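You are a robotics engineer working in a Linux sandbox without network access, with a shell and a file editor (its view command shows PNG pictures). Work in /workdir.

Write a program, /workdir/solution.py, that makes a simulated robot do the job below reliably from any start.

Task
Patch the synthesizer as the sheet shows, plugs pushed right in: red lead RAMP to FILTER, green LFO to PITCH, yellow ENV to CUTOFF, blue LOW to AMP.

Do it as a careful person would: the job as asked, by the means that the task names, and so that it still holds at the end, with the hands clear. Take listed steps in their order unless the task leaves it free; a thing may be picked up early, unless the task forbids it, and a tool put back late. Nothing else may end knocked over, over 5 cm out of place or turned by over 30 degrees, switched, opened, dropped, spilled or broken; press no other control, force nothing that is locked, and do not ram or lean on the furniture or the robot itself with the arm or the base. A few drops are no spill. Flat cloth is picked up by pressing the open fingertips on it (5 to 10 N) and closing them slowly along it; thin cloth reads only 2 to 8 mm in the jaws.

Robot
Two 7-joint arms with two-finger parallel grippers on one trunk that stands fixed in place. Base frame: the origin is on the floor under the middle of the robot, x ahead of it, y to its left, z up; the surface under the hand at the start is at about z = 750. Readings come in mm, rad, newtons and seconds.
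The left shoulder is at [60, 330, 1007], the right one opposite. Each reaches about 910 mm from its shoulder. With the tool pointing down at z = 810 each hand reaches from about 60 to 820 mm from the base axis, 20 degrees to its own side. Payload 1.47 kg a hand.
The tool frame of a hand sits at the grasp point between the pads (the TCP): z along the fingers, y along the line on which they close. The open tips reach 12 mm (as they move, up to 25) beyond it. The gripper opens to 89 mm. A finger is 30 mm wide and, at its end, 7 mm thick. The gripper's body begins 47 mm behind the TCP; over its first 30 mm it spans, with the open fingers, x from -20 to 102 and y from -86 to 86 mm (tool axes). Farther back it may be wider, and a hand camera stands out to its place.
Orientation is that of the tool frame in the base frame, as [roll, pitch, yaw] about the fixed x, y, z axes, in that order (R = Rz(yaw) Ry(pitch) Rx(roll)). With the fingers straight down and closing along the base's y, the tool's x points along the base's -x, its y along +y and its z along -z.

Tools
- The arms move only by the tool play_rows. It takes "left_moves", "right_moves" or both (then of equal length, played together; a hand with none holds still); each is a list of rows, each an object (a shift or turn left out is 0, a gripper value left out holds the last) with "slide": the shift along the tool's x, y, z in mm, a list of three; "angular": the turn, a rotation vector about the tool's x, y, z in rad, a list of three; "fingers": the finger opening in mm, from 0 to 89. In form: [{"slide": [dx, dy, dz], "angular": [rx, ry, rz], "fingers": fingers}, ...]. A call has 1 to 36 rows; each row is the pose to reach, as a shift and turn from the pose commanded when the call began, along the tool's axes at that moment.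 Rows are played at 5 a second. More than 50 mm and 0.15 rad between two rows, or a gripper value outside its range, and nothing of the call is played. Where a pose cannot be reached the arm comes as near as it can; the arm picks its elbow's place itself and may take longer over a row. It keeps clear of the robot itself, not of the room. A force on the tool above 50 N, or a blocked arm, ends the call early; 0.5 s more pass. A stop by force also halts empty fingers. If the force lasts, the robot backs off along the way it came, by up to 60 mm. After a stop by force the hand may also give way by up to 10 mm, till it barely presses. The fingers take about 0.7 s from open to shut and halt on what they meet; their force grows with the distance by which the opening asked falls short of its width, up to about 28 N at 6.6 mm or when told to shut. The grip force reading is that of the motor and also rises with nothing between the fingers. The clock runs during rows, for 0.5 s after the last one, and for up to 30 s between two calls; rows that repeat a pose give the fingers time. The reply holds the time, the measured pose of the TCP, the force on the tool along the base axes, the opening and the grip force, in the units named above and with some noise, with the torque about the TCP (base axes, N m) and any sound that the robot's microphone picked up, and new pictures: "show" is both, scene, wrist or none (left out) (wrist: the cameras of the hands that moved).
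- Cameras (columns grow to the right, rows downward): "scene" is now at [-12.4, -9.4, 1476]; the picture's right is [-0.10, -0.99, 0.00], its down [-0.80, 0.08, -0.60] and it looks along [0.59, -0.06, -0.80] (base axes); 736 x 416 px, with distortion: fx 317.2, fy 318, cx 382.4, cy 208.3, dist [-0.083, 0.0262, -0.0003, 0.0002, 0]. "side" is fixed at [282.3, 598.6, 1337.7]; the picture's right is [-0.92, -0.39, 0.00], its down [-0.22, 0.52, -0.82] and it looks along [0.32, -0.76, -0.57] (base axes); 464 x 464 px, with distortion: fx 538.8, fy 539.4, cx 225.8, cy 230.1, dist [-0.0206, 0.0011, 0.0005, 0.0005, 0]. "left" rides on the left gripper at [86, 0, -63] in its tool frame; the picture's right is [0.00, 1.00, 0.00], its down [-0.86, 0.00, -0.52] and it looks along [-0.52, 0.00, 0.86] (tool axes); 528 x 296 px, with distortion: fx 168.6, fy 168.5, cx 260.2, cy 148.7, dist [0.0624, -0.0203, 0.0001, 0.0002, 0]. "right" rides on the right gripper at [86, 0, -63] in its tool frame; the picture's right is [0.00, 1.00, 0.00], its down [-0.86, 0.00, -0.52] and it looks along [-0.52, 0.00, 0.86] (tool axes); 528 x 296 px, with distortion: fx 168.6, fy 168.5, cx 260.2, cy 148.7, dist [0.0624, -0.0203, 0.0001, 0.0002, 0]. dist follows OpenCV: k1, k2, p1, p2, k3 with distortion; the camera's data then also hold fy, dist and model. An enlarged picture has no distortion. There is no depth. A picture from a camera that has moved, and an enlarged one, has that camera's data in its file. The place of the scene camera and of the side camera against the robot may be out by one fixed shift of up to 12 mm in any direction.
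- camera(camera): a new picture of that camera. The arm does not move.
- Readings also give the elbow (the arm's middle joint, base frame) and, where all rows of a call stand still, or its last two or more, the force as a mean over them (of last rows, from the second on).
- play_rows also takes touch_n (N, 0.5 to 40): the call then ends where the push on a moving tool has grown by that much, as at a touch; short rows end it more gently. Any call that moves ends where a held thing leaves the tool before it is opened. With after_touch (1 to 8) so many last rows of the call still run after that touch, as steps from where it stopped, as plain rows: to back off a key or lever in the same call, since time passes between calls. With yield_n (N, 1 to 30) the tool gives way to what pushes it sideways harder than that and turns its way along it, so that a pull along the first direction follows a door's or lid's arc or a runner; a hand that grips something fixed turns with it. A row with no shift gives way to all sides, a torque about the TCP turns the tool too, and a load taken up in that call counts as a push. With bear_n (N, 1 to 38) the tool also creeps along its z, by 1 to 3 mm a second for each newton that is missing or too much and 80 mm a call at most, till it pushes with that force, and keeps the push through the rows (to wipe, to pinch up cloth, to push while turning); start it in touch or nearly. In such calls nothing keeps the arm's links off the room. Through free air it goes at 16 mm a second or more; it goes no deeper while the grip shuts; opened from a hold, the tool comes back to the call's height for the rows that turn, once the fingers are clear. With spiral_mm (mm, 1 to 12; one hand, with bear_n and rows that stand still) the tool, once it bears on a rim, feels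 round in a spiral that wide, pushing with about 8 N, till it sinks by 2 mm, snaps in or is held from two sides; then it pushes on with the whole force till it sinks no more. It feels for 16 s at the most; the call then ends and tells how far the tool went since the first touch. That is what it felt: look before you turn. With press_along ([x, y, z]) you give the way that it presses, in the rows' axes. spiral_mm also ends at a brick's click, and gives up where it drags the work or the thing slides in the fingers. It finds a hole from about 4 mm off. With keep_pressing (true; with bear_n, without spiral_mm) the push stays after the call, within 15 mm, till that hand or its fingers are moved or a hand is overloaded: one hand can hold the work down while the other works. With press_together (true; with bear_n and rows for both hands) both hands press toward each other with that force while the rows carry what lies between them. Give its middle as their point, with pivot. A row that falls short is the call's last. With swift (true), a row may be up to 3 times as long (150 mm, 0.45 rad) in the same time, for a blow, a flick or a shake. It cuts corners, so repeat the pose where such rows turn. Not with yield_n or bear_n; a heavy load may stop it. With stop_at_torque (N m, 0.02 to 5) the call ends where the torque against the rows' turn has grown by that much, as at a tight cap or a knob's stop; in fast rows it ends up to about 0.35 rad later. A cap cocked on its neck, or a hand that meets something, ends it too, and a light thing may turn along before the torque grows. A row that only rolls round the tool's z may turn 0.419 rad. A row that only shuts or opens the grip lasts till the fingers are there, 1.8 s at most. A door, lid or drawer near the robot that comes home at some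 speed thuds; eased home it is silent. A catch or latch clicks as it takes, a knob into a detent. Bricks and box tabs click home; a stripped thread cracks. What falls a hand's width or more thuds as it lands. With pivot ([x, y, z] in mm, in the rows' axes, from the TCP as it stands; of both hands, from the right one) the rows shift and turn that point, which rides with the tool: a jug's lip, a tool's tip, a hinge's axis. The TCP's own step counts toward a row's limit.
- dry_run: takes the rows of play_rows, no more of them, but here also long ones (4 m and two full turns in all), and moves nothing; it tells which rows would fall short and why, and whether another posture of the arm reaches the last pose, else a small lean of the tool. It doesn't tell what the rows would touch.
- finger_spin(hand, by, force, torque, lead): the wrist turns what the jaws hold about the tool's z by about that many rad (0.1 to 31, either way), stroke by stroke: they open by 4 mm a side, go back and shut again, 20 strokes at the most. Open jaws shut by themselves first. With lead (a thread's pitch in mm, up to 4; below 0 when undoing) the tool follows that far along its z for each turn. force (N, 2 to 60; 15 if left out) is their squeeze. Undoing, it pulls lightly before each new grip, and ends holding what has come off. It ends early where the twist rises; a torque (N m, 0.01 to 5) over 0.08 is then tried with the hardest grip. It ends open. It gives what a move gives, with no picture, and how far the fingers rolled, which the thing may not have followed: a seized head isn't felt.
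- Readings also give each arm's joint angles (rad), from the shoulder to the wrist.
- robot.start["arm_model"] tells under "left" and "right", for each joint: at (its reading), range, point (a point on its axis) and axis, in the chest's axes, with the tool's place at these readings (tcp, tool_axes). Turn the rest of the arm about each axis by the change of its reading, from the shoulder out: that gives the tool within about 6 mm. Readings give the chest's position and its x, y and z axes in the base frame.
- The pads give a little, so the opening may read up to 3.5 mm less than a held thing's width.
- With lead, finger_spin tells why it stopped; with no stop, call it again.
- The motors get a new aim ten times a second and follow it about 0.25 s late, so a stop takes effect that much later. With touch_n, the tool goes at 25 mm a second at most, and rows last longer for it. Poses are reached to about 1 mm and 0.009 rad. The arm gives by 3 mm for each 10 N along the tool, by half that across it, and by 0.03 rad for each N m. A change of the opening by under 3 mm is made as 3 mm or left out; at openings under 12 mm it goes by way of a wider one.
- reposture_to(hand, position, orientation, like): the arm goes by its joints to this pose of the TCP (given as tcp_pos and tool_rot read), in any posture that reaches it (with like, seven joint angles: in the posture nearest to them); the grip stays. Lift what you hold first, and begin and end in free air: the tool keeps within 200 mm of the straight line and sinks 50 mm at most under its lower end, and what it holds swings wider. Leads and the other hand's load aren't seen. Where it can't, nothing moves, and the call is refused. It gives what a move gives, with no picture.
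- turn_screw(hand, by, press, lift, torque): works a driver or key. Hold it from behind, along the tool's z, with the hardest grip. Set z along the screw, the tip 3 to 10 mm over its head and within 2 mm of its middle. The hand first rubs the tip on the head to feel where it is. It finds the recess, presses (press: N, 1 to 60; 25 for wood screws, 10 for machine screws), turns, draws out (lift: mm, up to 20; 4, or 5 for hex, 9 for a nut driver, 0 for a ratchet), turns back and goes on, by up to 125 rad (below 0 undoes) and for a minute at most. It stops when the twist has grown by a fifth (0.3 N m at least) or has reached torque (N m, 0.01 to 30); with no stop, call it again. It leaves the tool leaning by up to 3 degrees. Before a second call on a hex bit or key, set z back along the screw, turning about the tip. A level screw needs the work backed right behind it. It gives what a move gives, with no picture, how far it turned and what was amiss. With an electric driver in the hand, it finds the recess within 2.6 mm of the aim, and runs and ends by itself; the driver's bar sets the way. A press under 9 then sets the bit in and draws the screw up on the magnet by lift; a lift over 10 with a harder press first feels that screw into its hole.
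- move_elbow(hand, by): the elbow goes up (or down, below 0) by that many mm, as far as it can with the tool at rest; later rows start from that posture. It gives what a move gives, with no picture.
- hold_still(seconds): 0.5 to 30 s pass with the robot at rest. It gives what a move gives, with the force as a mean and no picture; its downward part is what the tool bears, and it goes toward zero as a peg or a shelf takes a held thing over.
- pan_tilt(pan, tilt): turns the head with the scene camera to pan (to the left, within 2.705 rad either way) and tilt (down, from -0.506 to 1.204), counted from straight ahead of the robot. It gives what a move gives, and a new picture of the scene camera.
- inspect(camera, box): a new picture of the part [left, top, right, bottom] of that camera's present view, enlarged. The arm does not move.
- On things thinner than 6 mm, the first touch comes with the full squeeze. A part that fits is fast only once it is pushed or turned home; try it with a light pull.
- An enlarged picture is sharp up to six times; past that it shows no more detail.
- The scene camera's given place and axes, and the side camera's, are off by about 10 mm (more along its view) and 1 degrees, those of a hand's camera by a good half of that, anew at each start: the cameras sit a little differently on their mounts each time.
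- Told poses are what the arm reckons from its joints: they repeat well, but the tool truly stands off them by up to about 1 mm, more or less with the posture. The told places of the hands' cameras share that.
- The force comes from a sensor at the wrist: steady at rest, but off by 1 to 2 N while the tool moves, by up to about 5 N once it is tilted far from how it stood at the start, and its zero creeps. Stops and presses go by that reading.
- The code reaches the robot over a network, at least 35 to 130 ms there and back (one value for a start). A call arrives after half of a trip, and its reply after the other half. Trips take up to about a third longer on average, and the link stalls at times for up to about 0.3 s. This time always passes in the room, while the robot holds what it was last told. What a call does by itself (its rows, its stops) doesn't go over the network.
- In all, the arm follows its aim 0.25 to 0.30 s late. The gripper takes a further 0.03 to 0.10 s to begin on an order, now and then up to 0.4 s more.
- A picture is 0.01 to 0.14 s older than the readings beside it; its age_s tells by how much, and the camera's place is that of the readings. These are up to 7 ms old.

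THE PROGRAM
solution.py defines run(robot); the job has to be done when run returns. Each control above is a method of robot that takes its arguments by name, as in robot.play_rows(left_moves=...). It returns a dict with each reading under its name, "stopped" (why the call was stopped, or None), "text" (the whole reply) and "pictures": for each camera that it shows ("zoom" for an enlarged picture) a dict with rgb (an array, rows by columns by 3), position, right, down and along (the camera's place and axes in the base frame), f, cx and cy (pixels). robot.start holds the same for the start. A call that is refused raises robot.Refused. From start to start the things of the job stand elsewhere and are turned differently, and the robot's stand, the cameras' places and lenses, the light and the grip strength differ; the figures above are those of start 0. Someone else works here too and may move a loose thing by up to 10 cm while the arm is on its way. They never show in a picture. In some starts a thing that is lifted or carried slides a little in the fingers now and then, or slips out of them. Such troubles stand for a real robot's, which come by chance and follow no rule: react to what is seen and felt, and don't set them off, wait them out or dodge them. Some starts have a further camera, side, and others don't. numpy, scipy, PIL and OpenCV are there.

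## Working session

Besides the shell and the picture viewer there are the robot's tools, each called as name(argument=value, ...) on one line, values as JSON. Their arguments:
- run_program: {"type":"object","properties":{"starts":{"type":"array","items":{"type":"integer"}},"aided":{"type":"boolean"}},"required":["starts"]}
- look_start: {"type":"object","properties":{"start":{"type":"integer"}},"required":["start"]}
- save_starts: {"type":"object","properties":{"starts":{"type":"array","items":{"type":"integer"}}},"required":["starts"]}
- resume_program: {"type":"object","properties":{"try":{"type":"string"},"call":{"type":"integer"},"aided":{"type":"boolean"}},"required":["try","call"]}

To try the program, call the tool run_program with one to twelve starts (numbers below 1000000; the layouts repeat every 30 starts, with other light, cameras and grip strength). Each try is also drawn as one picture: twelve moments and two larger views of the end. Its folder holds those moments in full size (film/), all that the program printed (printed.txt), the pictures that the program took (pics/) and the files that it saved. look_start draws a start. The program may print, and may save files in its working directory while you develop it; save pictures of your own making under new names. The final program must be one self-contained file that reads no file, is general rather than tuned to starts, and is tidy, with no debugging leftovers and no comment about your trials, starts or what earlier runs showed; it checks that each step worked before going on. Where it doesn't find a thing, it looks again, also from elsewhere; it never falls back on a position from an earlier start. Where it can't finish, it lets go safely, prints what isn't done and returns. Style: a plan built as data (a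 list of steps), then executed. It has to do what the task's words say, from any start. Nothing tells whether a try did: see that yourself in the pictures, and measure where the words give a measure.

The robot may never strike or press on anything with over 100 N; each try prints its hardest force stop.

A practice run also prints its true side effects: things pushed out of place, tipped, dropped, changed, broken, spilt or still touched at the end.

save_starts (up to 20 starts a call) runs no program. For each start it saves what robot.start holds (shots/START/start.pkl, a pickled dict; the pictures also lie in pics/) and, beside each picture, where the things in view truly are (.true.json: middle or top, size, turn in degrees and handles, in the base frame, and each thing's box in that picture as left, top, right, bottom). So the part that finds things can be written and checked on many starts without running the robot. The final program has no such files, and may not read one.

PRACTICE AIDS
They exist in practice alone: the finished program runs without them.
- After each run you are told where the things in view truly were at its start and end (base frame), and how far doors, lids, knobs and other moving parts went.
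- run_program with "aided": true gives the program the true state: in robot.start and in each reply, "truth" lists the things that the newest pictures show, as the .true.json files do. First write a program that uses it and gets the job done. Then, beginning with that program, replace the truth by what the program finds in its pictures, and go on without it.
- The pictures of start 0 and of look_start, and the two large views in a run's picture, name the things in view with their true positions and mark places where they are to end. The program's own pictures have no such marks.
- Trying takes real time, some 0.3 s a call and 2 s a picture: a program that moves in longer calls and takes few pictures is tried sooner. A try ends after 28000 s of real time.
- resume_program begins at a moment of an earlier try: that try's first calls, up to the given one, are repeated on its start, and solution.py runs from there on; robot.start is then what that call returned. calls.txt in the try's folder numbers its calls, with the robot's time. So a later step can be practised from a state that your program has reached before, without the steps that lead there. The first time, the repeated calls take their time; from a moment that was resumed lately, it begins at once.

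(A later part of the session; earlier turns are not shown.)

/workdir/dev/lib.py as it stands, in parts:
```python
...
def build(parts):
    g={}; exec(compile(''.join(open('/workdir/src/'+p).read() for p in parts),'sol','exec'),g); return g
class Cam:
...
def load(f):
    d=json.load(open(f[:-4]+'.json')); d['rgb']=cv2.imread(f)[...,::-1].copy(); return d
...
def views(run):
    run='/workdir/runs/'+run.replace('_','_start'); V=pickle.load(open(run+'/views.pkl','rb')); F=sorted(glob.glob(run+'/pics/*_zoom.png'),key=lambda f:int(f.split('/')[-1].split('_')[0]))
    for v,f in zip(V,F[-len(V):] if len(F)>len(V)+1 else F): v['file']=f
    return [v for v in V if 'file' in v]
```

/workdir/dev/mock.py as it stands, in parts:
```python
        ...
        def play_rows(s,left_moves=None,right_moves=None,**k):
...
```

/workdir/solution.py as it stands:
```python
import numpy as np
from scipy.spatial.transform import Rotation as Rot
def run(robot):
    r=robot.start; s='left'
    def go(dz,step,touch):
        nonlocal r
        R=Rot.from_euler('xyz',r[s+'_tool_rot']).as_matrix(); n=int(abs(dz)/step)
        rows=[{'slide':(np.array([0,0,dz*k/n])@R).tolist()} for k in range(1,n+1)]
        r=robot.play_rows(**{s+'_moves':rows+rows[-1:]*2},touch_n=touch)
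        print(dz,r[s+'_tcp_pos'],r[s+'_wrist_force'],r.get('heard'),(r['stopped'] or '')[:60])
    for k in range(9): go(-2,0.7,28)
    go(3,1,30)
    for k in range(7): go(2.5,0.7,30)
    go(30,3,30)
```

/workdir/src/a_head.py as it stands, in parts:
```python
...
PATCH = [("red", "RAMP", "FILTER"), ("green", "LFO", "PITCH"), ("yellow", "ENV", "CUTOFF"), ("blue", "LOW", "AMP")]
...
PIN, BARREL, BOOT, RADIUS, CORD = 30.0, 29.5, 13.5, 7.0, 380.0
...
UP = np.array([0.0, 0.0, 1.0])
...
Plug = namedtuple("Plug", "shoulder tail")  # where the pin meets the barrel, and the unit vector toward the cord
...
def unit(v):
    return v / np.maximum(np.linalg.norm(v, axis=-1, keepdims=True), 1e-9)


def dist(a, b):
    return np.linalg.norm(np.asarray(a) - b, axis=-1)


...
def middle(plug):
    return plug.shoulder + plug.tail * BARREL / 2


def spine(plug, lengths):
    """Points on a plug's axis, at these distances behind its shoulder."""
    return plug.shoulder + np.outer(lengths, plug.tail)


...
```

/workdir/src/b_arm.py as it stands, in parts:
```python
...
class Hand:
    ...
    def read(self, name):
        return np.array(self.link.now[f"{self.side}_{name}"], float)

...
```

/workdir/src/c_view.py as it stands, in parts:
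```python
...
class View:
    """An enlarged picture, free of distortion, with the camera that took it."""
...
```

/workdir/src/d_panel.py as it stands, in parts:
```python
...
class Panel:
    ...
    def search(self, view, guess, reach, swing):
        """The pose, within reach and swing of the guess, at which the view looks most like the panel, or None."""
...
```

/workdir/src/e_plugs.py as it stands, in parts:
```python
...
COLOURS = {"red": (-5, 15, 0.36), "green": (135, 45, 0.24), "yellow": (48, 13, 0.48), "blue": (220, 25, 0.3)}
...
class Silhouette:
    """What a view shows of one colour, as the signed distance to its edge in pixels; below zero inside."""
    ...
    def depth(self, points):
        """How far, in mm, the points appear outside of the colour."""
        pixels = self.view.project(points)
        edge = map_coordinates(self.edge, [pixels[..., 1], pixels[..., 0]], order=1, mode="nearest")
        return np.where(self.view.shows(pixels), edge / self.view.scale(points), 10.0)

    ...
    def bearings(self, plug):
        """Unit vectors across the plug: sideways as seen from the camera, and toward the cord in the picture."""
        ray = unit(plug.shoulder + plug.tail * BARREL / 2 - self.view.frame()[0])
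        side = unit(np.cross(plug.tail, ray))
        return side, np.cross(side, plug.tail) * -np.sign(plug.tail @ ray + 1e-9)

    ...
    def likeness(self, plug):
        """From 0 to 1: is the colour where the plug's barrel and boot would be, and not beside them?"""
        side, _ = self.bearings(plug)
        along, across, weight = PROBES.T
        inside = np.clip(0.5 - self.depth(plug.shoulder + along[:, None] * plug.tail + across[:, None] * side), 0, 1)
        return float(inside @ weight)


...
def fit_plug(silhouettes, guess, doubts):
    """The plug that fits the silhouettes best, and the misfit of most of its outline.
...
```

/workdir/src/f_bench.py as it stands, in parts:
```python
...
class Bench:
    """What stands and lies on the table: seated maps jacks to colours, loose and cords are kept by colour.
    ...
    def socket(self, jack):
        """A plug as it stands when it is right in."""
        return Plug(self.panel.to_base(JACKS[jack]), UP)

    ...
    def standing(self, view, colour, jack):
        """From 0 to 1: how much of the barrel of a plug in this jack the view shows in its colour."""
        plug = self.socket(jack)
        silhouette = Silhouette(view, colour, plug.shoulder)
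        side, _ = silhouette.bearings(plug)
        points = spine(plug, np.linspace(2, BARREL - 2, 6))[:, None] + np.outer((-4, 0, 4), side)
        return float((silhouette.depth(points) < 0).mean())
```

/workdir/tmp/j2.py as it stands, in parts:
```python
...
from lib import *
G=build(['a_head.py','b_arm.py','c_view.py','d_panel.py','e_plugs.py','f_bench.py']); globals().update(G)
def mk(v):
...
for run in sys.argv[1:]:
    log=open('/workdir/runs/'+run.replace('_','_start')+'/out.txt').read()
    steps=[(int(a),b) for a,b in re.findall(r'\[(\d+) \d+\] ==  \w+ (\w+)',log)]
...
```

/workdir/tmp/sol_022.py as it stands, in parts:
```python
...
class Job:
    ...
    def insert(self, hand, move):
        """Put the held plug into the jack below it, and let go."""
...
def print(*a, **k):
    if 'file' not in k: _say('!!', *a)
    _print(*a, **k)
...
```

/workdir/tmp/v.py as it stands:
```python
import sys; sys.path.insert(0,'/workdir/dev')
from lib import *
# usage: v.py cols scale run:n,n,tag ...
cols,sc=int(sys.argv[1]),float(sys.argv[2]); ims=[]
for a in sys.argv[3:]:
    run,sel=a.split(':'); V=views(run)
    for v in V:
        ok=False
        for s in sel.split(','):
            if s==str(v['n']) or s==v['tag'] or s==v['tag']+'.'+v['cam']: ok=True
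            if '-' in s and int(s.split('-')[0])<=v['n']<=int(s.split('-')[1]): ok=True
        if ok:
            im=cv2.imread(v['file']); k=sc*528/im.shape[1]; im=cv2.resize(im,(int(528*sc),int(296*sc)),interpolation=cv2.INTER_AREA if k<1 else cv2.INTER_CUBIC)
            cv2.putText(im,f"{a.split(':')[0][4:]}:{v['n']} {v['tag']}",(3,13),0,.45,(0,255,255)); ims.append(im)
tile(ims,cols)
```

```bash
cd /workdir && cp tmp/sol_022.py solution.py; tmp/o.sh 022_21 022_24 022_13 022_5; python3 - <<'E'
import sys; sys.path.insert(0,'/workdir/dev')
from lib import *
for r in ('022_21','022_24','022_13','022_5'):
    print(r,[v['n'] for v in views(r) if v['tag']=='survey'][::2])
E
```

```text
#### 022_21
36 FILTER l L3 (694,311) lay(408,170) az23 J? put(422,-4,778) | 68 the FILTER jack is not where it was
73 FILTER r L9 (396,-14) lay(423,-64) az-37 t0 h(9,-2,22) [107: 823.7 NO] put(425,88,830) | 115 the red plug did not snap into FILTER
120 FILTER r L9 (333,-66) lay(394,138) az53 t4 h(-1,1,16) ok
158 RAMP l L21 0.0, 28, 3.5 (465,130) R az-82 t7 h(-1,-1,20) ok
189 PITCH l L9 (494,208) lay(393,44) az-75 t1 h(-1,-1,18) ok
228 LFO l L9 (447,51) az23 t1 h(-2,-1,19) ok
259 CUTOFF r L9 (500,-156) lay(383,-56) az90 t2 h(2,-1,21) ok
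297 ENV r L9 (457,-17) az75 t1 h(-1,0,20) ok
328 AMP r L-12 RELOC(742,-253) lay(403,-169) put(577,-218,780)
360 AMP r L9 (562,-220) lay(380,-66) az98 t4 h(1,0,20) ok
398 LOW | 398 no grasp | 401 pinch [585.8 -43.1 758.8] 65 None | 401 there is no way to take hold of the blue lead
406 LOW | 406 no grasp | 409 pinch [586.4 -42.9 758.8] 85 None | 409 there is no way to take hold of the blue lead
414 LOW | 414 no grasp | 417 pinch [586.4 -42.9 758.8] 105 None | 417 there is no way to take hold of the blue lead
422 LOW | 422 no grasp | 425 pinch [586.4 -42.9 758.8] 125 None | 425 there is no way to take hold of the blue lead
430 LOW | 430 no grasp | 433 pinch [586.  -42.6 758.8] 145 None | 433 there is no way to take hold of the blue lead
438 LOW | 438 no grasp | 441 pinch [585.9 -43.1 758.8] 165 None | 441 there is no way to take hold of the blue lead | 446 push a blue plug into LOW
#### 022_24
35 FILTER l L9 (586,123) lay(362,-214) az-90 t1 h(-1,0,18) ok
75 RAMP | 75 no grasp | 85 the fingers missed the cord
91 RAMP | 91 no grasp | 94 pinch [ 487.9 -213.   757.4] 65 None | 94 there is no way to take hold of the red lead
99 RAMP | 99 no grasp | 102 pinch [ 487.7 -212.9  757.4] 85 None | 102 there is no way to take hold of the red lead
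107 RAMP | 107 no grasp | 110 pinch [ 487.8 -213.   757.4] 105 None | 110 there is no way to take hold of the red lead
115 RAMP | 115 no grasp | 125 pinch [ 487.8 -213.   757.4] 125 ('right', array([ 454.4, -117.5,  779.9]), array(4.)) put(438,-181,776)
137 RAMP r L15 (352,-260) az-67 J? put(473,132,780) | 161 the RAMP jack is not where it was | 166 push a red plug into RAMP; push a green plug
#### 022_13
36 FILTER l L9 (567,186) lay(250,56) az-98 t1 h(-2,-1,13) ok
75 RAMP l L9 0.0, 28, 3.5 (357,-0) az-90 t3 h(0,-1,21) ok
105 PITCH l L9 (418,128) lay(227,-2) az-105 t1 h(0,-1,12) [136: 840.0 NO] ok
148 LFO | 173 sought [293.6 -29.3 756.9] err [119.5 -42.2  68.9] tilt 9/90 | 178 the hand's camera does not show the plug wher
183 LFO | 206 sought [300.  -29.6 757.1] err [125.7 -41.9  71.1] tilt 8/90 | 211 the hand's camera does not show the plug wher
216 LFO | 221 sought [322.2 -14.9 757. ] err [-121.4  -20.1  -56. ] tilt 0/90 | 226 the hand's camera does not show the plug wher
231 LFO | 236 sought [291.6 -29.2 756.9] err [129.4 -39.2  70.9] tilt 8/90 | 241 the hand's camera does not show the plug wher
246 LFO | 251 sought [368.6  -9.2 757. ] err [-75.6 -12.2 -56. ] tilt 0/90 l L9 0.0, 20, 6.0 (450,4) | 267 *  484.1 carry reposture_to l [484.8, 95.8, 1116.1] F[-0.2, -0.2, -0.4] op 14.1 28.0 q[ 0.5  0.2 -0.2  1.4  0.4  1.8 -1.1]  pop   R az22 t6 h(-5,0,22) ok
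285 CUTOFF r L21 (581,-249) lay(251,-37) az98 t2 h(2,0,18) ok
325 ENV | 330 the hand's camera does not show the plug wher
335 ENV l L21 (183,-39) az0 J? t5 CORD h(-2,-2,24) ok
365 AMP r L9 (488,-320) lay(253,-81) az105 t1 h(-1,0,12) [397: 840.8 NO] ok
408 LOW r L9 (316,-60) az97 t3 h(1,-1,20) ok | 439 !! The synthesizer is patched.
#### 022_5
36 FILTER l L9 (489,316) lay(419,-6) az-75 t1 h(0,-1,13) ok
75 RAMP l L9 (451,-17) R az-45 t0 h(0,-1,21) ok
106 PITCH l L9 (490,76) CAUGHT lifted lay(425,39) az-68 t2 h(0,1,12) ok
159 LFO l L9 (499,50) az23 t1 h(-2,0,21) ok
190 CUTOFF r L9 (500,-142) lay(396,-61) az98 t5 h(1,-1,19) ok
228 ENV r L15 (488,4) az75 t2 | 253 the lead slipped out of the right hand
259 ENV | 264 no grasp | 264 there is no room for the fingers round the ye
268 ENV | 273 no grasp | 273 there is no room for the fingers round the ye
277 ENV | 277 no grasp | 280 pinch [681.9 -39.3 815.1] 105 None | 280 there is no way to take hold of the yellow le
284 ENV | 284 no grasp | 287 pinch [682.3 -39.4 815. ] 125 None | 287 there is no way to take hold of the yellow le
291 ENV | 291 no grasp | 294 pinch [681.9 -39.3 815.1] 145 None | 294 there is no way to take hold of the yellow le | 298 push a yellow plug into ENV; push a blue plug
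022_21 [35, 72, 119, 157, 188, 227, 258, 296, 327, 359, 397, 405, 413, 421, 429, 437, 445]
022_24 [34, 74, 90, 98, 106, 114, 136, 165]
022_13 [35, 74, 104, 147, 182, 215, 230, 245, 284, 324, 334, 364, 407, 438]
022_5 [35, 74, 105, 158, 189, 227, 258, 267, 276, 283, 290, 297]
```

```bash
cd /workdir && python3 tmp/v.py 3 1.0 022_21:396,397,399-401 022_24:73,74,76-80 022_13:146,147,149-160 022_5:257,258
```

```text
(no output)
```

View /workdir/tmp/m.png

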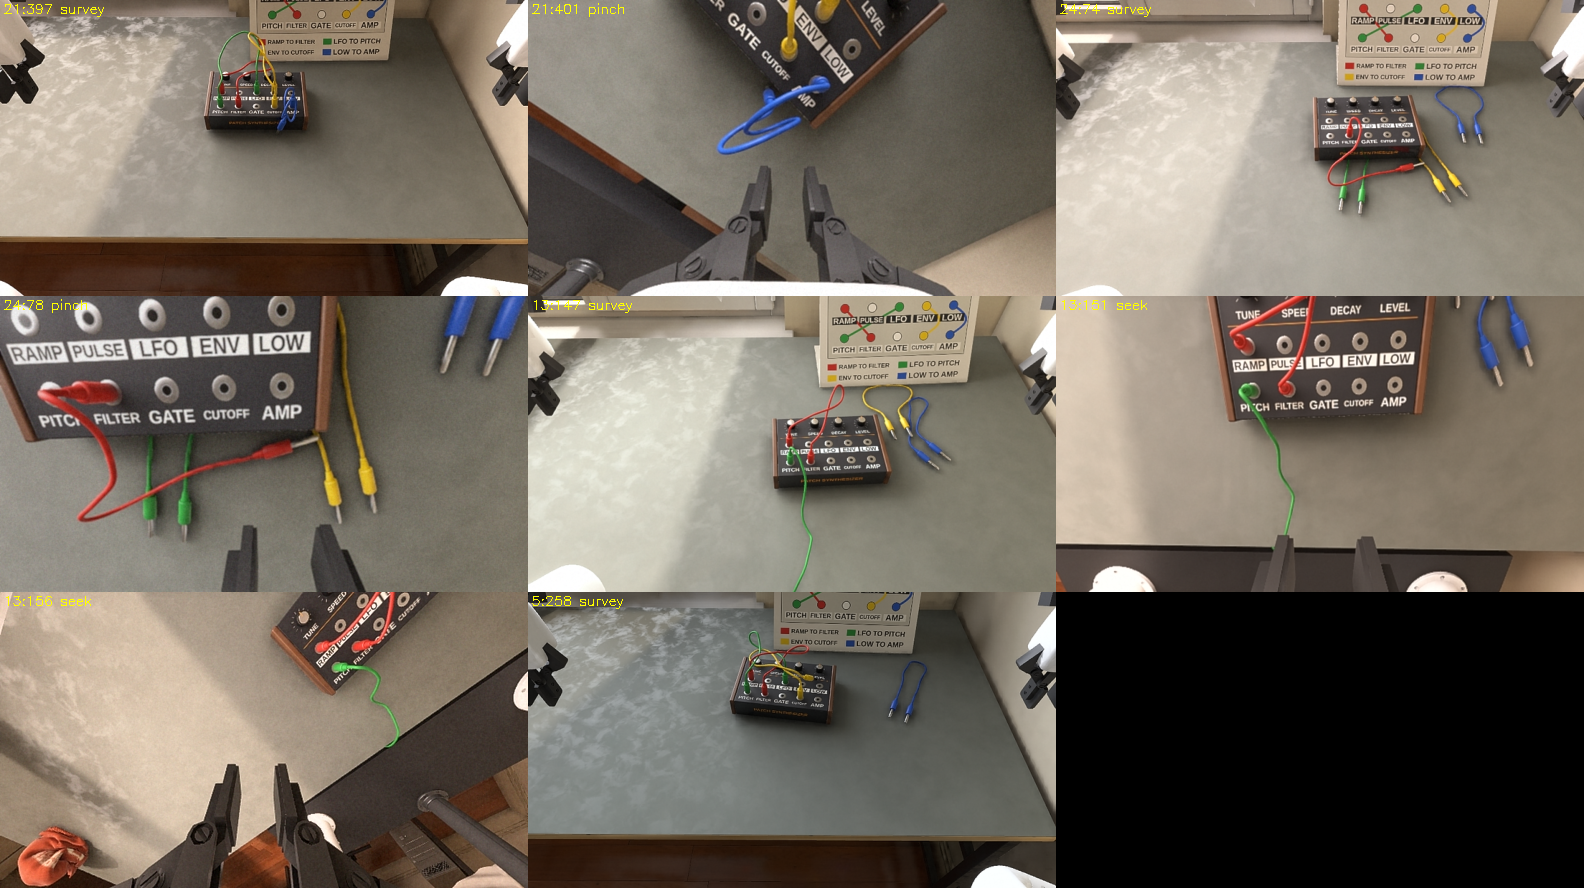

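```bash
cd /workdir && cat > tmp/h.py <<'E'
import sys,re; sys.path.insert(0,'/workdir/dev')
from lib import *
G=build(['a_head.py','b_arm.py','c_view.py','d_panel.py','e_plugs.py','f_bench.py']); globals().update(G)
def mk(v):
    c=Cam(v['cam']); c.fix=v['fix']; return View(c,load(v['file']))
rows=[]
for run in sys.argv[1:]:
    log=open('/workdir/runs/'+run.replace('_','_start')+'/out.txt').read()
    steps=[(int(a),b) for a,b in re.findall(r'\[(\d+) \d+\] ==  (\w+)',log)]
    V=[v for v in views(run) if v['tag']=='aim']; ns={v['n'] for v in V}
    for v in V:
        if v['n']-1 in ns: continue
        colour=[b for a,b in steps if a<v['n']][-1]; view=mk(v); pos,rot=v['pose']
        plug=Plug(pos+rot@v['held'][0],rot@v['held'][1]); s=Silhouette(view,colour,plug.shoulder)
        ts=[t for t in v['truth'] if t['name']==colour+' plug']; c=plug.shoulder+6.5*plug.tail
        t=min(ts,key=lambda t:dist(t['centre'],c)); d=(t['centre']-c); f=unit(rot[:,2]*[1,1,0])
        y=rot[:,1]
        fit,mis=fit_plug([s],plug,lambda p:[(middle(p)-middle(plug))@y/1.0,p.tail@y/0.03,*((middle(p)-middle(plug))/3),*((p.tail-plug.tail)/0.3)])
        ang=np.degrees(np.arcsin(fit.tail@f)); e=(fit.shoulder+6.5*fit.tail-c)
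        rows.append((t['tilt'],f"{run[4:]:>2}:{v['n']:<3} {colour[0]} lean {np.degrees(np.arcsin(-v['held'][1][2])):3.0f} tilt {t['tilt']:3} d {d@f:5.1f} {d[2]:5.1f} | like {s.likeness(plug):.2f} fit ang {ang:4.0f} d {e@f:5.1f} {e[2]:5.1f} like {s.likeness(fit):.2f} mis {mis:.1f}"))
rows.sort(key=lambda r:-r[0])
for r in rows[:22]: print(r[1])
import numpy as np
L=np.array([[float(x) for x in re.findall(r'like (\S+)',r[1])]+[abs(float(re.search(r'ang +(\S+)',r[1])[1]))] for r in rows if r[0]<=5]); print(len(L),np.percentile(L,[0,5,25,50,95,100],axis=0))
E
python3 tmp/h.py $(ls runs | grep ^022 | sed 's/start//')
```

```text
 4:278 y lean  15 tilt 180 d   0.4  16.2 | like 0.50 fit ang    1 d   1.1  -1.8 like 0.50 mis 0.4
23:217 y lean   9 tilt 107 d   0.6  -0.7 | like 0.53 fit ang   -6 d   1.1  -0.7 like 0.55 mis 0.4
 4:320 y lean  15 tilt  24 d  -7.7   2.9 | like 0.70 fit ang   29 d  -6.9  -0.4 like 1.00 mis 0.4
 7:141 r lean   9 tilt   8 d  -0.3  -0.4 | like 0.77 fit ang    8 d   0.6  -0.7 like 0.89 mis 0.3
21:175 r lean  21 tilt   7 d   1.4  -1.0 | like 0.76 fit ang   -3 d   2.2   0.0 like 0.63 mis 0.6
23:92  r lean   9 tilt   7 d  -2.9   0.5 | like 0.86 fit ang    7 d   1.6  -0.0 like 0.86 mis 0.5
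13:271 g lean   9 tilt   6 d   1.0  -1.9 | like 0.82 fit ang   -6 d   3.6   1.2 like 0.76 mis 0.5
13:352 y lean  21 tilt   5 d   2.7  -3.9 | like 0.81 fit ang   -2 d   3.0  -0.6 like 0.66 mis 0.3
18:194 g lean   9 tilt   5 d   0.3  -0.9 | like 0.74 fit ang    5 d   1.0  -1.5 like 0.78 mis 0.4
 5:214 y lean   9 tilt   5 d   2.3  -1.8 | like 0.68 fit ang    6 d  -0.8  -3.1 like 0.90 mis 0.4
 9:61  r lean   9 tilt   5 d  -0.9  -0.2 | like 0.75 fit ang    4 d   1.3   0.6 like 0.75 mis 0.4
 9:265 y lean   9 tilt   5 d  -1.3  -2.0 | like 0.63 fit ang    4 d  -1.0  -1.9 like 0.80 mis 0.4
21:145 r lean   9 tilt   4 d  -0.1  -3.7 | like 0.72 fit ang    3 d  -1.8  -1.5 like 0.89 mis 0.3
21:384 b lean   8 tilt   4 d   1.2  -2.7 | like 0.67 fit ang    2 d  -0.9  -2.9 like 0.83 mis 0.4
 3:162 g lean   9 tilt   4 d  -2.6  -1.8 | like 0.73 fit ang    4 d  -1.0  -1.5 like 0.73 mis 0.2
 6:345 b lean   9 tilt   4 d   2.5  -3.8 | like 0.70 fit ang    6 d  -1.2  -2.9 like 0.90 mis 0.5
 9:339 b lean   9 tilt   4 d  -0.9  -2.0 | like 0.67 fit ang   10 d  -1.6  -0.2 like 0.90 mis 0.3
11:131 g lean   9 tilt   3 d  -0.0   0.8 | like 0.89 fit ang    1 d   2.5   0.0 like 0.69 mis 0.5
13:91  r lean   9 tilt   3 d  -0.4  -0.8 | like 0.86 fit ang    3 d   0.9   1.0 like 0.81 mis 0.3
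13:425 b lean   9 tilt   3 d  -0.8   0.3 | like 0.82 fit ang    2 d   1.3  -1.8 like 0.85 mis 0.5
 3:131 g lean   9 tilt   3 d   0.8  -0.2 | like 0.86 fit ang    0 d   1.1   1.6 like 0.78 mis 0.4
 4:130 g lean   9 tilt   3 d   1.0   0.2 | like 0.88 fit ang    2 d   1.7  -0.5 like 0.80 mis 0.5
88 [[ 0.5   0.62  0.  ]
 [ 0.67  0.67  0.  ]
 [ 0.73  0.74  1.  ]
 [ 0.81  0.79  2.  ]
 [ 0.97  0.9   5.  ]
 [ 1.    0.9  10.  ]]
```

```bash
cd /workdir && cat > tmp/s.py <<'E'
import sys,re; sys.path.insert(0,'/workdir/dev')
from lib import *
G=build(['a_head.py','b_arm.py','c_view.py','d_panel.py','e_plugs.py','f_bench.py']); globals().update(G)
def mk(v):
    c=Cam(v['cam']); c.fix=v['fix']; return View(c,load(v['file']))
IN,OUT=[],[]
for run in sys.argv[1:]:
    V=[v for v in views(run) if v['tag']=='survey']
    syn=[t['centre'] for v in V for t in v['truth'] if t['name']=='patch synthesizer']
    print(run,'synth range',np.ptp(syn,axis=0),end='; ')
    for v in V[1::2]:
        b=Bench(0); b.panel.pose,b.panel.z=v['panel']; view=mk(v)
        for colour,*jacks in PATCH:
            for j in jacks:
                c=b.socket(j).shoulder+6.5*UP
                seated=any(dist(t['centre'],c)<5 for t in v['truth'] if t['name']==colour+' plug')
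                (IN if seated else OUT).append((round(b.standing(view,colour,j),2),run[4:],v['n'],j))
print(); print(len(IN),sorted(IN)[:25]); print(len(OUT),sorted(OUT)[::-1][:25])
E
python3 tmp/s.py $(ls runs | grep ^022 | sed 's/start//')
```

```text
Traceback (most recent call last):
  File "/workdir/tmp/s.py", line 10, in <module>
    print(run,'synth range',np.ptp(syn,axis=0),end='; ')
                            ~~~~~~^^^^^^^^^^^^
ValueError: zero-size array to reduction operation maximum which has no identity
```

```bash
cd /workdir && sed -i "s/np.ptp(syn,axis=0),end/np.ptp(syn,axis=0) if syn else None,end/" tmp/s.py && python3 tmp/s.py $(ls runs | grep ^022 | sed 's/start//'); python3 - <<'E'
import sys; sys.path.insert(0,'/workdir/dev')
from lib import *
v=[v for v in views('022_4') if v['tag']=='survey'][2]
print(sorted({t['name'] for t in v['truth']}))
E
```

```text
022_11 synth range None; 022_13 synth range None; 022_18 synth range None; 022_21 synth range None; 022_23 synth range None; 022_24 synth range None; 022_3 synth range None; 022_4 synth range None; 022_5 synth range None; 022_6 synth range None; 022_7 synth range None; 022_9 synth range None; 
475 [(0.33, '9', 279, 'RAMP'), (0.39, '13', 439, 'LFO'), (0.39, '6', 321, 'FILTER'), (0.39, '6', 359, 'FILTER'), (0.39, '6', 390, 'FILTER'), (0.44, '21', 297, 'RAMP'), (0.44, '3', 308, 'ENV'), (0.5, '11', 215, 'RAMP'), (0.5, '13', 325, 'LFO'), (0.5, '13', 335, 'LFO'), (0.5, '23', 269, 'RAMP'), (0.5, '23', 383, 'RAMP'), (0.5, '5', 228, 'RAMP'), (0.56, '13', 285, 'LFO'), (0.56, '13', 408, 'ENV'), (0.56, '18', 330, 'FILTER'), (0.56, '23', 145, 'RAMP'), (0.56, '23', 176, 'RAMP'), (0.56, '23', 308, 'RAMP'), (0.56, '23', 351, 'RAMP'), (0.61, '11', 145, 'RAMP'), (0.61, '11', 285, 'CUTOFF'), (0.61, '18', 239, 'RAMP'),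 (0.61, '21', 228, 'RAMP'), (0.61, '3', 176, 'RAMP')]
605 [(0.5, '4', 447, 'LOW'), (0.44, '21', 297, 'ENV'), (0.44, '13', 439, 'PITCH'), (0.44, '13', 335, 'PITCH'), (0.39, '5', 298, 'ENV'), (0.39, '5', 291, 'ENV'), (0.39, '5', 284, 'ENV'), (0.39, '5', 277, 'ENV'), (0.39, '5', 268, 'ENV'), (0.39, '5', 259, 'ENV'), (0.39, '4', 555, 'LOW'), (0.39, '4', 495, 'LOW'), (0.39, '13', 408, 'PITCH'), (0.39, '13', 365, 'PITCH'), (0.39, '13', 325, 'PITCH'), (0.39, '13', 285, 'PITCH'), (0.39, '11', 215, 'ENV'), (0.33, '4', 537, 'LOW'), (0.33, '4', 465, 'LOW'), (0.33, '21', 446, 'LOW'), (0.33, '21', 438, 'LOW'), (0.33, '21', 430, 'LOW'), (0.33, '21', 422, 'LOW'), (0.33, '21', 414, 'LOW'), (0.33, '21', 406, 'LOW')]
['blue patch lead', 'blue plug', 'green patch lead', 'green plug', 'red patch lead', 'red plug', 'yellow patch lead', 'yellow plug']
```

```bash
cd /workdir && cat > tmp/s.py <<'E'
import sys,re; sys.path.insert(0,'/workdir/dev')
from lib import *
G=build(['a_head.py','b_arm.py','c_view.py','d_panel.py','e_plugs.py','f_bench.py']); globals().update(G)
def mk(v):
    c=Cam(v['cam']); c.fix=v['fix']; return View(c,load(v['file']))
IN,OUT=[],[]
for run in sys.argv[1:]:
    V=[v for v in views(run) if v['tag']=='survey']
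    P=np.array([v['panel'][0] for v in V[1::2]]); print(run[4:],np.ptp(P,axis=0)*[1,1,57],end='; ')
    for v in V[1::2]:
        b=Bench(0); b.panel.pose,b.panel.z=v['panel']; view=mk(v)
        S={c:Silhouette(view,c,b.socket('LFO').shoulder) for c in COLOURS}
        for colour,*jacks in PATCH:
            for j in jacks:
                plug=b.socket(j); c=plug.shoulder+6.5*UP
                seated=any(dist(t['centre'],c)<5 for t in v['truth'] if t['name']==colour+' plug')
                side,_=S[colour].bearings(plug)
                pts=spine(plug,np.linspace(1,BARREL-2,10))[:,None]+np.outer((-4,-2,0,2,4),side)
                D={c:s.depth(pts) for c,s in S.items()}
                own=D[colour]<0; hid=np.min([d for c,d in D.items() if c!=colour],0)<1.0
                bare=(~own&~hid)
                (IN if seated else OUT).append((round(float(own.sum()/max((own|bare).sum(),1)),2),round(float(own.mean()),2),run[4:],v['n'],j))
print(); print(len(IN),sorted(IN)[:14]); print(len(OUT),sorted(OUT)[::-1][:14])
E
python3 tmp/s.py $(ls runs | grep ^022 | sed 's/start//')
```

```text
11 [0.06 0.07 0.04]; 13 [1.94 0.65 0.75]; 18 [2.54 0.62 0.27]; 21 [0.11 0.21 0.09]; 23 [18.88 15.32  9.2 ]; 24 [0.13 0.17 0.05]; 3 [1.48 1.18 0.31]; 4 [0.21 0.19 0.12]; 5 [1.54 0.72 0.05]; 6 [0.24 0.09 0.04]; 7 [0.65 0.32 0.29]; 9 [1.4  0.42 0.14]; 
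475 [(0.86, 0.84, '13', 408, 'FILTER'), (0.88, 0.86, '13', 365, 'FILTER'), (0.88, 0.86, '13', 439, 'FILTER'), (0.92, 0.92, '13', 408, 'RAMP'), (0.92, 0.92, '13', 439, 'RAMP'), (0.93, 0.56, '13', 408, 'ENV'), (0.93, 0.86, '4', 301, 'FILTER'), (0.94, 0.94, '13', 285, 'RAMP'), (0.95, 0.42, '21', 297, 'RAMP'), (0.95, 0.74, '13', 365, 'ENV'), (0.95, 0.76, '13', 439, 'ENV'), (0.95, 0.84, '3', 268, 'ENV'), (0.95, 0.84, '3', 344, 'ENV'), (0.96, 0.5, '23', 383, 'RAMP')]
605 [(0.78, 0.62, '4', 447, 'LOW'), (0.54, 0.42, '4', 537, 'LOW'), (0.52, 0.52, '4', 465, 'LOW'), (0.47, 0.16, '4', 406, 'LOW'), (0.46, 0.46, '21', 297, 'ENV'), (0.46, 0.46, '13', 285, 'PITCH'), (0.46, 0.46, '11', 215, 'ENV'), (0.45, 0.42, '13', 408, 'PITCH'), (0.44, 0.44, '4', 555, 'LOW'), (0.44, 0.44, '4', 495, 'LOW'), (0.44, 0.44, '13', 439, 'PITCH'), (0.44, 0.44, '13', 365, 'PITCH'), (0.44, 0.44, '13', 335, 'PITCH'), (0.44, 0.44, '13', 325, 'PITCH')]
```

```bash
cd /workdir && grep "survey\|raised\|lifted\|==" runs/022_start23/out.txt | cut -c1-150 | sed -n 14,32p; grep -n "lift_case\|raise_lead" runs/022_start23/calls.log | sed 's/ q\[[^]]*\]//' | cut -c1-170 | sed -n 9,40p
```

```text
[197 439]   case lifted 10.8 [  4.8  -6.4 -12.3]
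[201 451]   raised 4.0 CAUGHT [ 474.9 -259.6 1024.3]
[209 478]   raised 12.0  [ 424.8 -268.4 1208.6]
[230 518] survey [ 598.2 -119.8  -11.4] 4 y391,-184,135 y338,52,-29 b651,-461,13 b640,-420,12
[230 518] ==  yellow CUTOFF ENV
[247 559]   raised 4.0  [ 328.1   67.8 1206.5]
[269 604] survey [ 598.2 -119.9  -11.4] 5 y405,-59,11 b651,-461,13 b641,-420,13
[269 604] ==  yellow ENV CUTOFF
[308 726] survey [ 598.2 -119.8  -11.4] 6 b650,-461,13 b641,-420,13
[308 726] ==  blue AMP LOW
[325 767]   raised 4.0  [ 638.9 -414.  1208.4]
[351 849] survey [ 598.3 -119.6  -11.3] 7 b379,-53,-61
[351 849] ==  blue LOW AMP
[383 914] survey [ 598.2 -119.8  -11.4] 8 
190:190 422.6 raise_lead play_rows r [466.1, -261.3, 862.6] F[1.3, -0.7, -0.5] op 14.0 27.8 {'touch_n': 4.0}  stopped in row 9 (right hand): the force on the tool changed
191:191 423.7 raise_lead play_rows r [465.4, -261.3, 847.7] F[0.4, -0.7, 0.3] op 14.0 27.7    
192:192 427.0 lift_case reposture_to l [513.1, -7.7, 901.1] F[0.2, 0.5, -0.1] op 23.6 0.1    
193:193 427.8 lift_case play_rows l [512.7, -7.4, 901.2] F[0.1, 0.1, 0.1] op 23.6 0.1    
194:194 433.1 lift_case play_rows l [512.7, -6.0, 791.2] F[0.3, 0.0, 0.2] op 23.6 0.1 {'touch_n': 4.0}   
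195:195 435.6 lift_case play_rows l [522.9, -7.5, 791.7] F[-0.4, 0.1, -0.2] op 23.6 0.1 {'touch_n': 2.0}  stopped in row 10 (left hand): the force on the tool changed by 
196:196 437.3 lift_case play_rows l [523.3, -8.7, 792.2] F[0.7, -2.6, -0.2] op 10.8 27.9    
197:197 439.4 lift_case play_rows l [521.4, -7.7, 796.0] F[4.8, -6.4, -12.3] op 10.8 27.3    
198:198 442.3 raise_lead play_rows r [465.6, -261.5, 899.8] F[1.4, -0.7, -0.4] op 14.0 28.0 {'touch_n': 4.0}   
199:199 447.7 raise_lead play_rows r [479.2, -259.0, 1012.2] F[0.8, -0.6, -0.7] op 14.0 28.1 {'touch_n': 4.0}   
200:200 449.8 raise_lead play_rows r [474.7, -259.9, 1040.3] F[0.6, -1.1, -0.9] op 14.0 27.8 {'touch_n': 4.0}  stopped in row 4 (right hand): the force on the tool change
201:201 450.9 raise_lead play_rows r [474.9, -259.6, 1024.3] F[0.7, -0.5, -0.1] op 14.0 27.8    
208:208 473.8 raise_lead play_rows r [457.0, -263.4, 1131.2] F[1.8, -0.4, -7.5] op 14.0 27.4 {'touch_n': 12.0}   
209:209 477.9 raise_lead play_rows r [424.8, -268.4, 1208.6] F[0.8, -0.4, 0.2] op 14.0 27.8 {'touch_n': 12.0}   
244:244 544.2 raise_lead play_rows l [354.2, 42.0, 900.2] F[-0.3, 0.1, -0.3] op 14.0 27.9 {'touch_n': 4.0}   
245:245 549.6 raise_lead play_rows l [363.8, 33.2, 1012.2] F[0.1, 0.0, -0.1] op 14.0 27.9 {'touch_n': 4.0}   
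246:246 554.9 raise_lead play_rows l [352.5, 43.8, 1120.9] F[0.0, 0.1, -0.2] op 14.0 28.3 {'touch_n': 4.0}   
247:247 559.4 raise_lead play_rows l [328.1, 67.8, 1206.5] F[0.0, 0.1, -0.3] op 14.0 27.9 {'touch_n': 4.0}   
322:322 752.4 raise_lead play_rows r [663.4, -417.3, 900.3] F[0.8, -0.3, -0.3] op 14.0 28.1 {'touch_n': 4.0}   
323:323 757.7 raise_lead play_rows r [672.2, -418.1, 1010.7] F[1.2, -0.2, 0.1] op 14.0 27.8 {'touch_n': 4.0}   
324:324 762.9 raise_lead play_rows r [662.2, -417.3, 1120.6] F[0.9, 0.0, -0.5] op 14.0 28.1 {'touch_n': 4.0}   
325:325 767.4 raise_lead play_rows r [638.9, -414.0, 1208.4] F[1.0, -0.4, -0.9] op 14.0 27.3 {'touch_n': 4.0}   
```

```bash
cd /workdir && python3 tmp/v.py 2 1.4 022_23:175,176,229,230; grep -h "raised.*CAUGHT\|lifted\|raised 12" runs/0{13,14,22}_*/out.txt | wc -l; grep "raised 12" runs/0{13,14,22}_*/out.txt; grep -h "lifted" runs/022_*/out.txt
```

```text
25
runs/022_start23/out.txt:[209 478]   raised 12.0  [ 424.8 -268.4 1208.6]
[57 101]   case lifted 10.7 [  4.2   6.2 -11.8]
[178 386]   case lifted 10.7 [  4.1   5.5 -11.9]
[197 439]   case lifted 10.8 [  4.8  -6.4 -12.3]
[197 440]   case lifted 10.8 [  3.8  -6.7 -12.1]
[127 264]   case lifted 10.8 [  4.8   4.9 -11.9]
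[247 587]   case lifted 10.8 [  3.4  -6.  -12.2]
```

View /workdir/tmp/m.png

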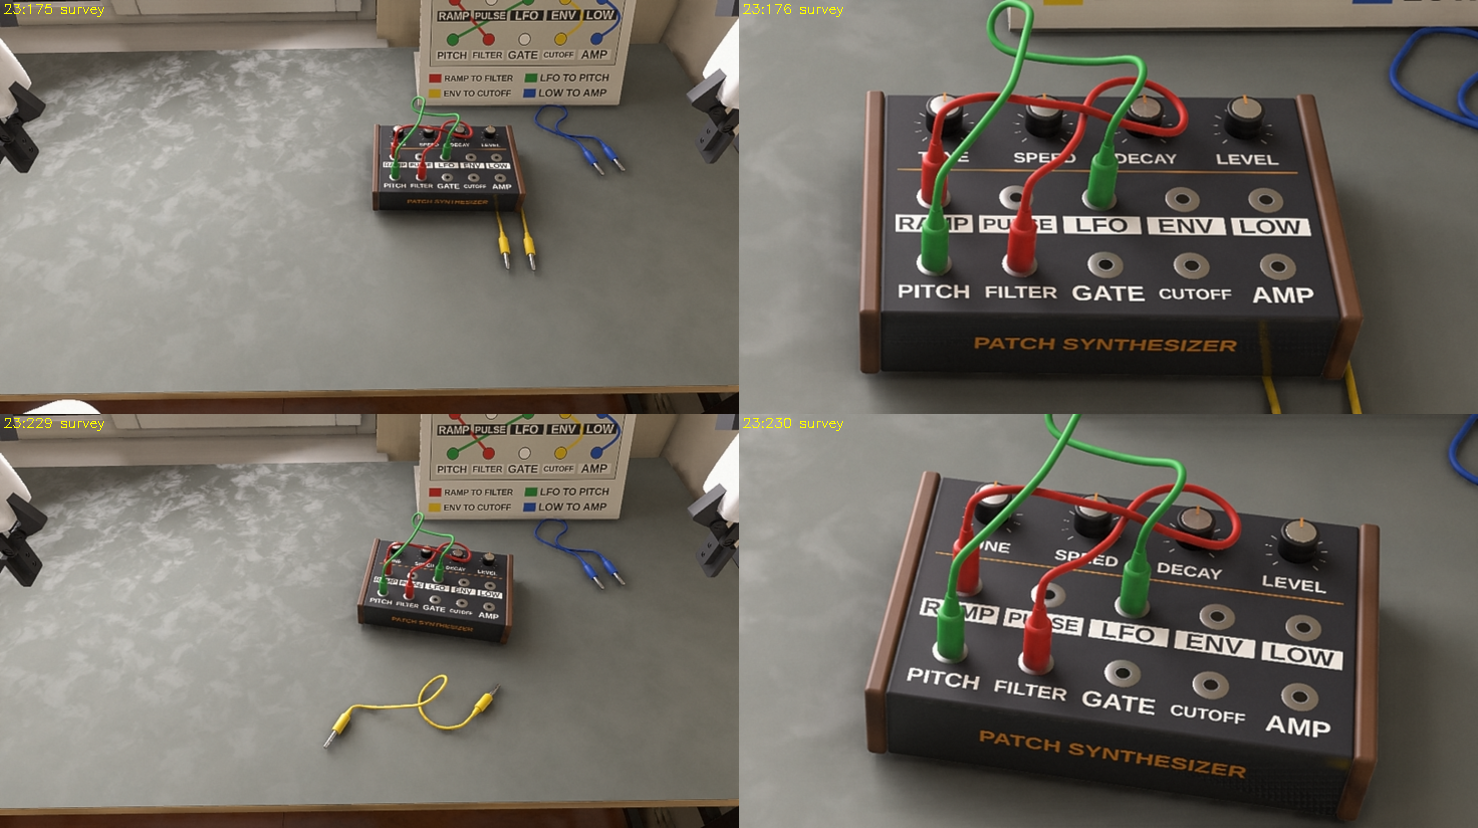

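```bash
cd /workdir && cat > solution.py <<'E'
import numpy as np
from scipy.spatial.transform import Rotation as Rot
def run(robot):
    r=robot.start
    def go(s,d,step,touch=None):
        nonlocal r
        R=Rot.from_euler('xyz',r[s+'_tool_rot']).as_matrix(); d=np.array(d,float); n=int(np.linalg.norm(d)/step)+1
        rows=[{'slide':(d*k/n@R).tolist()} for k in range(1,n+1)]
        r=robot.play_rows(**{s+'_moves':rows+rows[-1:]*2},**({'touch_n':touch} if touch else {}))
        print(s,d,r[s+'_tcp_pos'],r[s+'_wrist_force'],r['left_tcp_pos'],r['left_wrist_force'],r['left_wrist_torque'],r.get('heard'),(r['stopped'] or '')[:20])
        return r['stopped']
    robot.inspect(camera='scene',box=[340,100,600,247])
    for k in range(3):
        go('left',(0,0,12),2)
        robot.inspect(camera='scene',box=[340,100,600,247])
        if not go('right',(-10,0,110),12,4): break
        go('right',(0,0,-15),10)
    robot.inspect(camera='scene',box=[340,100,600,247])
    go('left',(0,0,-12*(k+2)),2)
    robot.play_rows(left_moves=[{'fingers':30}]*4)
E
```

```text
(no output)
```

resume_program(try="022_start23", call=201, aided=true)

```text
start 23: the program ran to its end; ended at 468 s after 7 calls; force stops 0; side effects: yellow patch b is still touched; picture: runs/024_start23/film.png
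truly, at the start (base frame, mm): red patch lead middle [786.0, 112.0, 753.0]; red plug middle [667.0, 168.0, 757.0], turned 74.0 degrees; red plug middle [656.0, 128.0, 757.0], turned 74.0 degrees; green patch lead middle [589.0, 16.0, 753.0]; green plug middle [471.0, 52.0, 757.0], turned 69.0 degrees; green plug middle [456.0, 13.0, 757.0], turned 69.0 degrees; yellow patch lead middle [579.0, -246.0, 753.0]; yellow plug middle [450.0, -220.0, 758.0], turned 87.0 degrees; yellow plug middle [448.0, -261.0, 757.0], turned 87.0 degrees; blue patch lead middle [750.0, -390.0, 753.0]; blue plug middle [647.0, -422.0, 757.0], turned 103.0 degrees; blue plug middle [657.0, -462.0, 757.0], turned 103.0 degrees; synthesizer level knob middle [671.0, -221.0, 814.0], turned to 135.0 degrees (shut 0.0, open 270.0); patch synthesizer middle [618.0, -135.0, 779.0], turned -92.0 degrees; synthesizer decay knob middle [673.0, -165.0, 814.0], turned to 135.0 degrees (shut 0.0, open 270.0); synthesizer speed knob middle [675.0, -109.0, 814.0], turned to 135.0 degrees (shut 0.0, open 270.0)
truly, at the end (base frame, mm): red patch lead middle [634.0, -120.0, 850.0]; red plug middle [570.0, -86.0, 813.0], turned 14.0 degrees; red plug middle [619.0, -43.0, 813.0], turned 62.0 degrees; green patch lead middle [657.0, -97.0, 861.0]; green plug middle [616.0, -133.0, 813.0], turned -45.0 degrees; green plug middle [571.0, -41.0, 813.0], turned 8.0 degrees; yellow patch lead middle [523.0, -274.0, 1013.0]; yellow plug middle [516.0, -252.0, 791.0], turned -80.0 degrees; yellow plug middle [452.0, -257.0, 1166.0], turned 92.0 degrees; blue patch lead middle [750.0, -390.0, 753.0]; blue plug middle [647.0, -422.0, 757.0], turned 103.0 degrees; blue plug middle [657.0, -462.0, 757.0],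 turned 103.0 degrees; patch synthesizer middle [616.0, -133.0, 779.0], turned -92.0 degrees; synthesizer tune knob middle [675.0, -51.0, 814.0], turned to 135.0 degrees (shut 0.0, open 270.0); synthesizer speed knob middle [673.0, -107.0, 814.0], turned to 135.0 degrees (shut 0.0, open 270.0); synthesizer decay knob middle [671.0, -163.0, 814.0], turned to 135.0 degrees (shut 0.0, open 270.0)
truly, parts that move: synthesizer level knob turns from 0 (shut) to 270 (open) degrees: 135 at the start, 135 to 135 on the way, 135 at the end; synthesizer decay knob turns from 0 (shut) to 270 (open) degrees: 135 at the start, 135 to 135 on the way, 135 at the end; synthesizer speed knob turns from 0 (shut) to 270 (open) degrees: 135 at the start, 135 to 135 on the way, 135 at the end; synthesizer tune knob turns from 0 (shut) to 270 (open) degrees: 135 at the start, 135 to 135 on the way, 135 at the end
left [ 0.  0. 12.] [521.0, -8.5, 808.2] [4.9, -6.5, -12.5] [521.0, -8.5, 808.2] [4.9, -6.5, -12.5] [-0.01, 0.18, -0.03] None 
right [-10.   0. 110.] [456.6, -260.7, 1192.5] [0.9, -0.4, 0.0] [521.1, -8.2, 808.0] [3.7, -5.4, -11.7] [-0.04, 0.15, -0.07] None 
left [  0.   0. -24.] [520.9, -6.8, 792.5] [-4.4, 2.3, -3.4] [520.9, -6.8, 792.5] [-4.4, 2.3, -3.4] [0.16, 0.28, -0.04] None
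```

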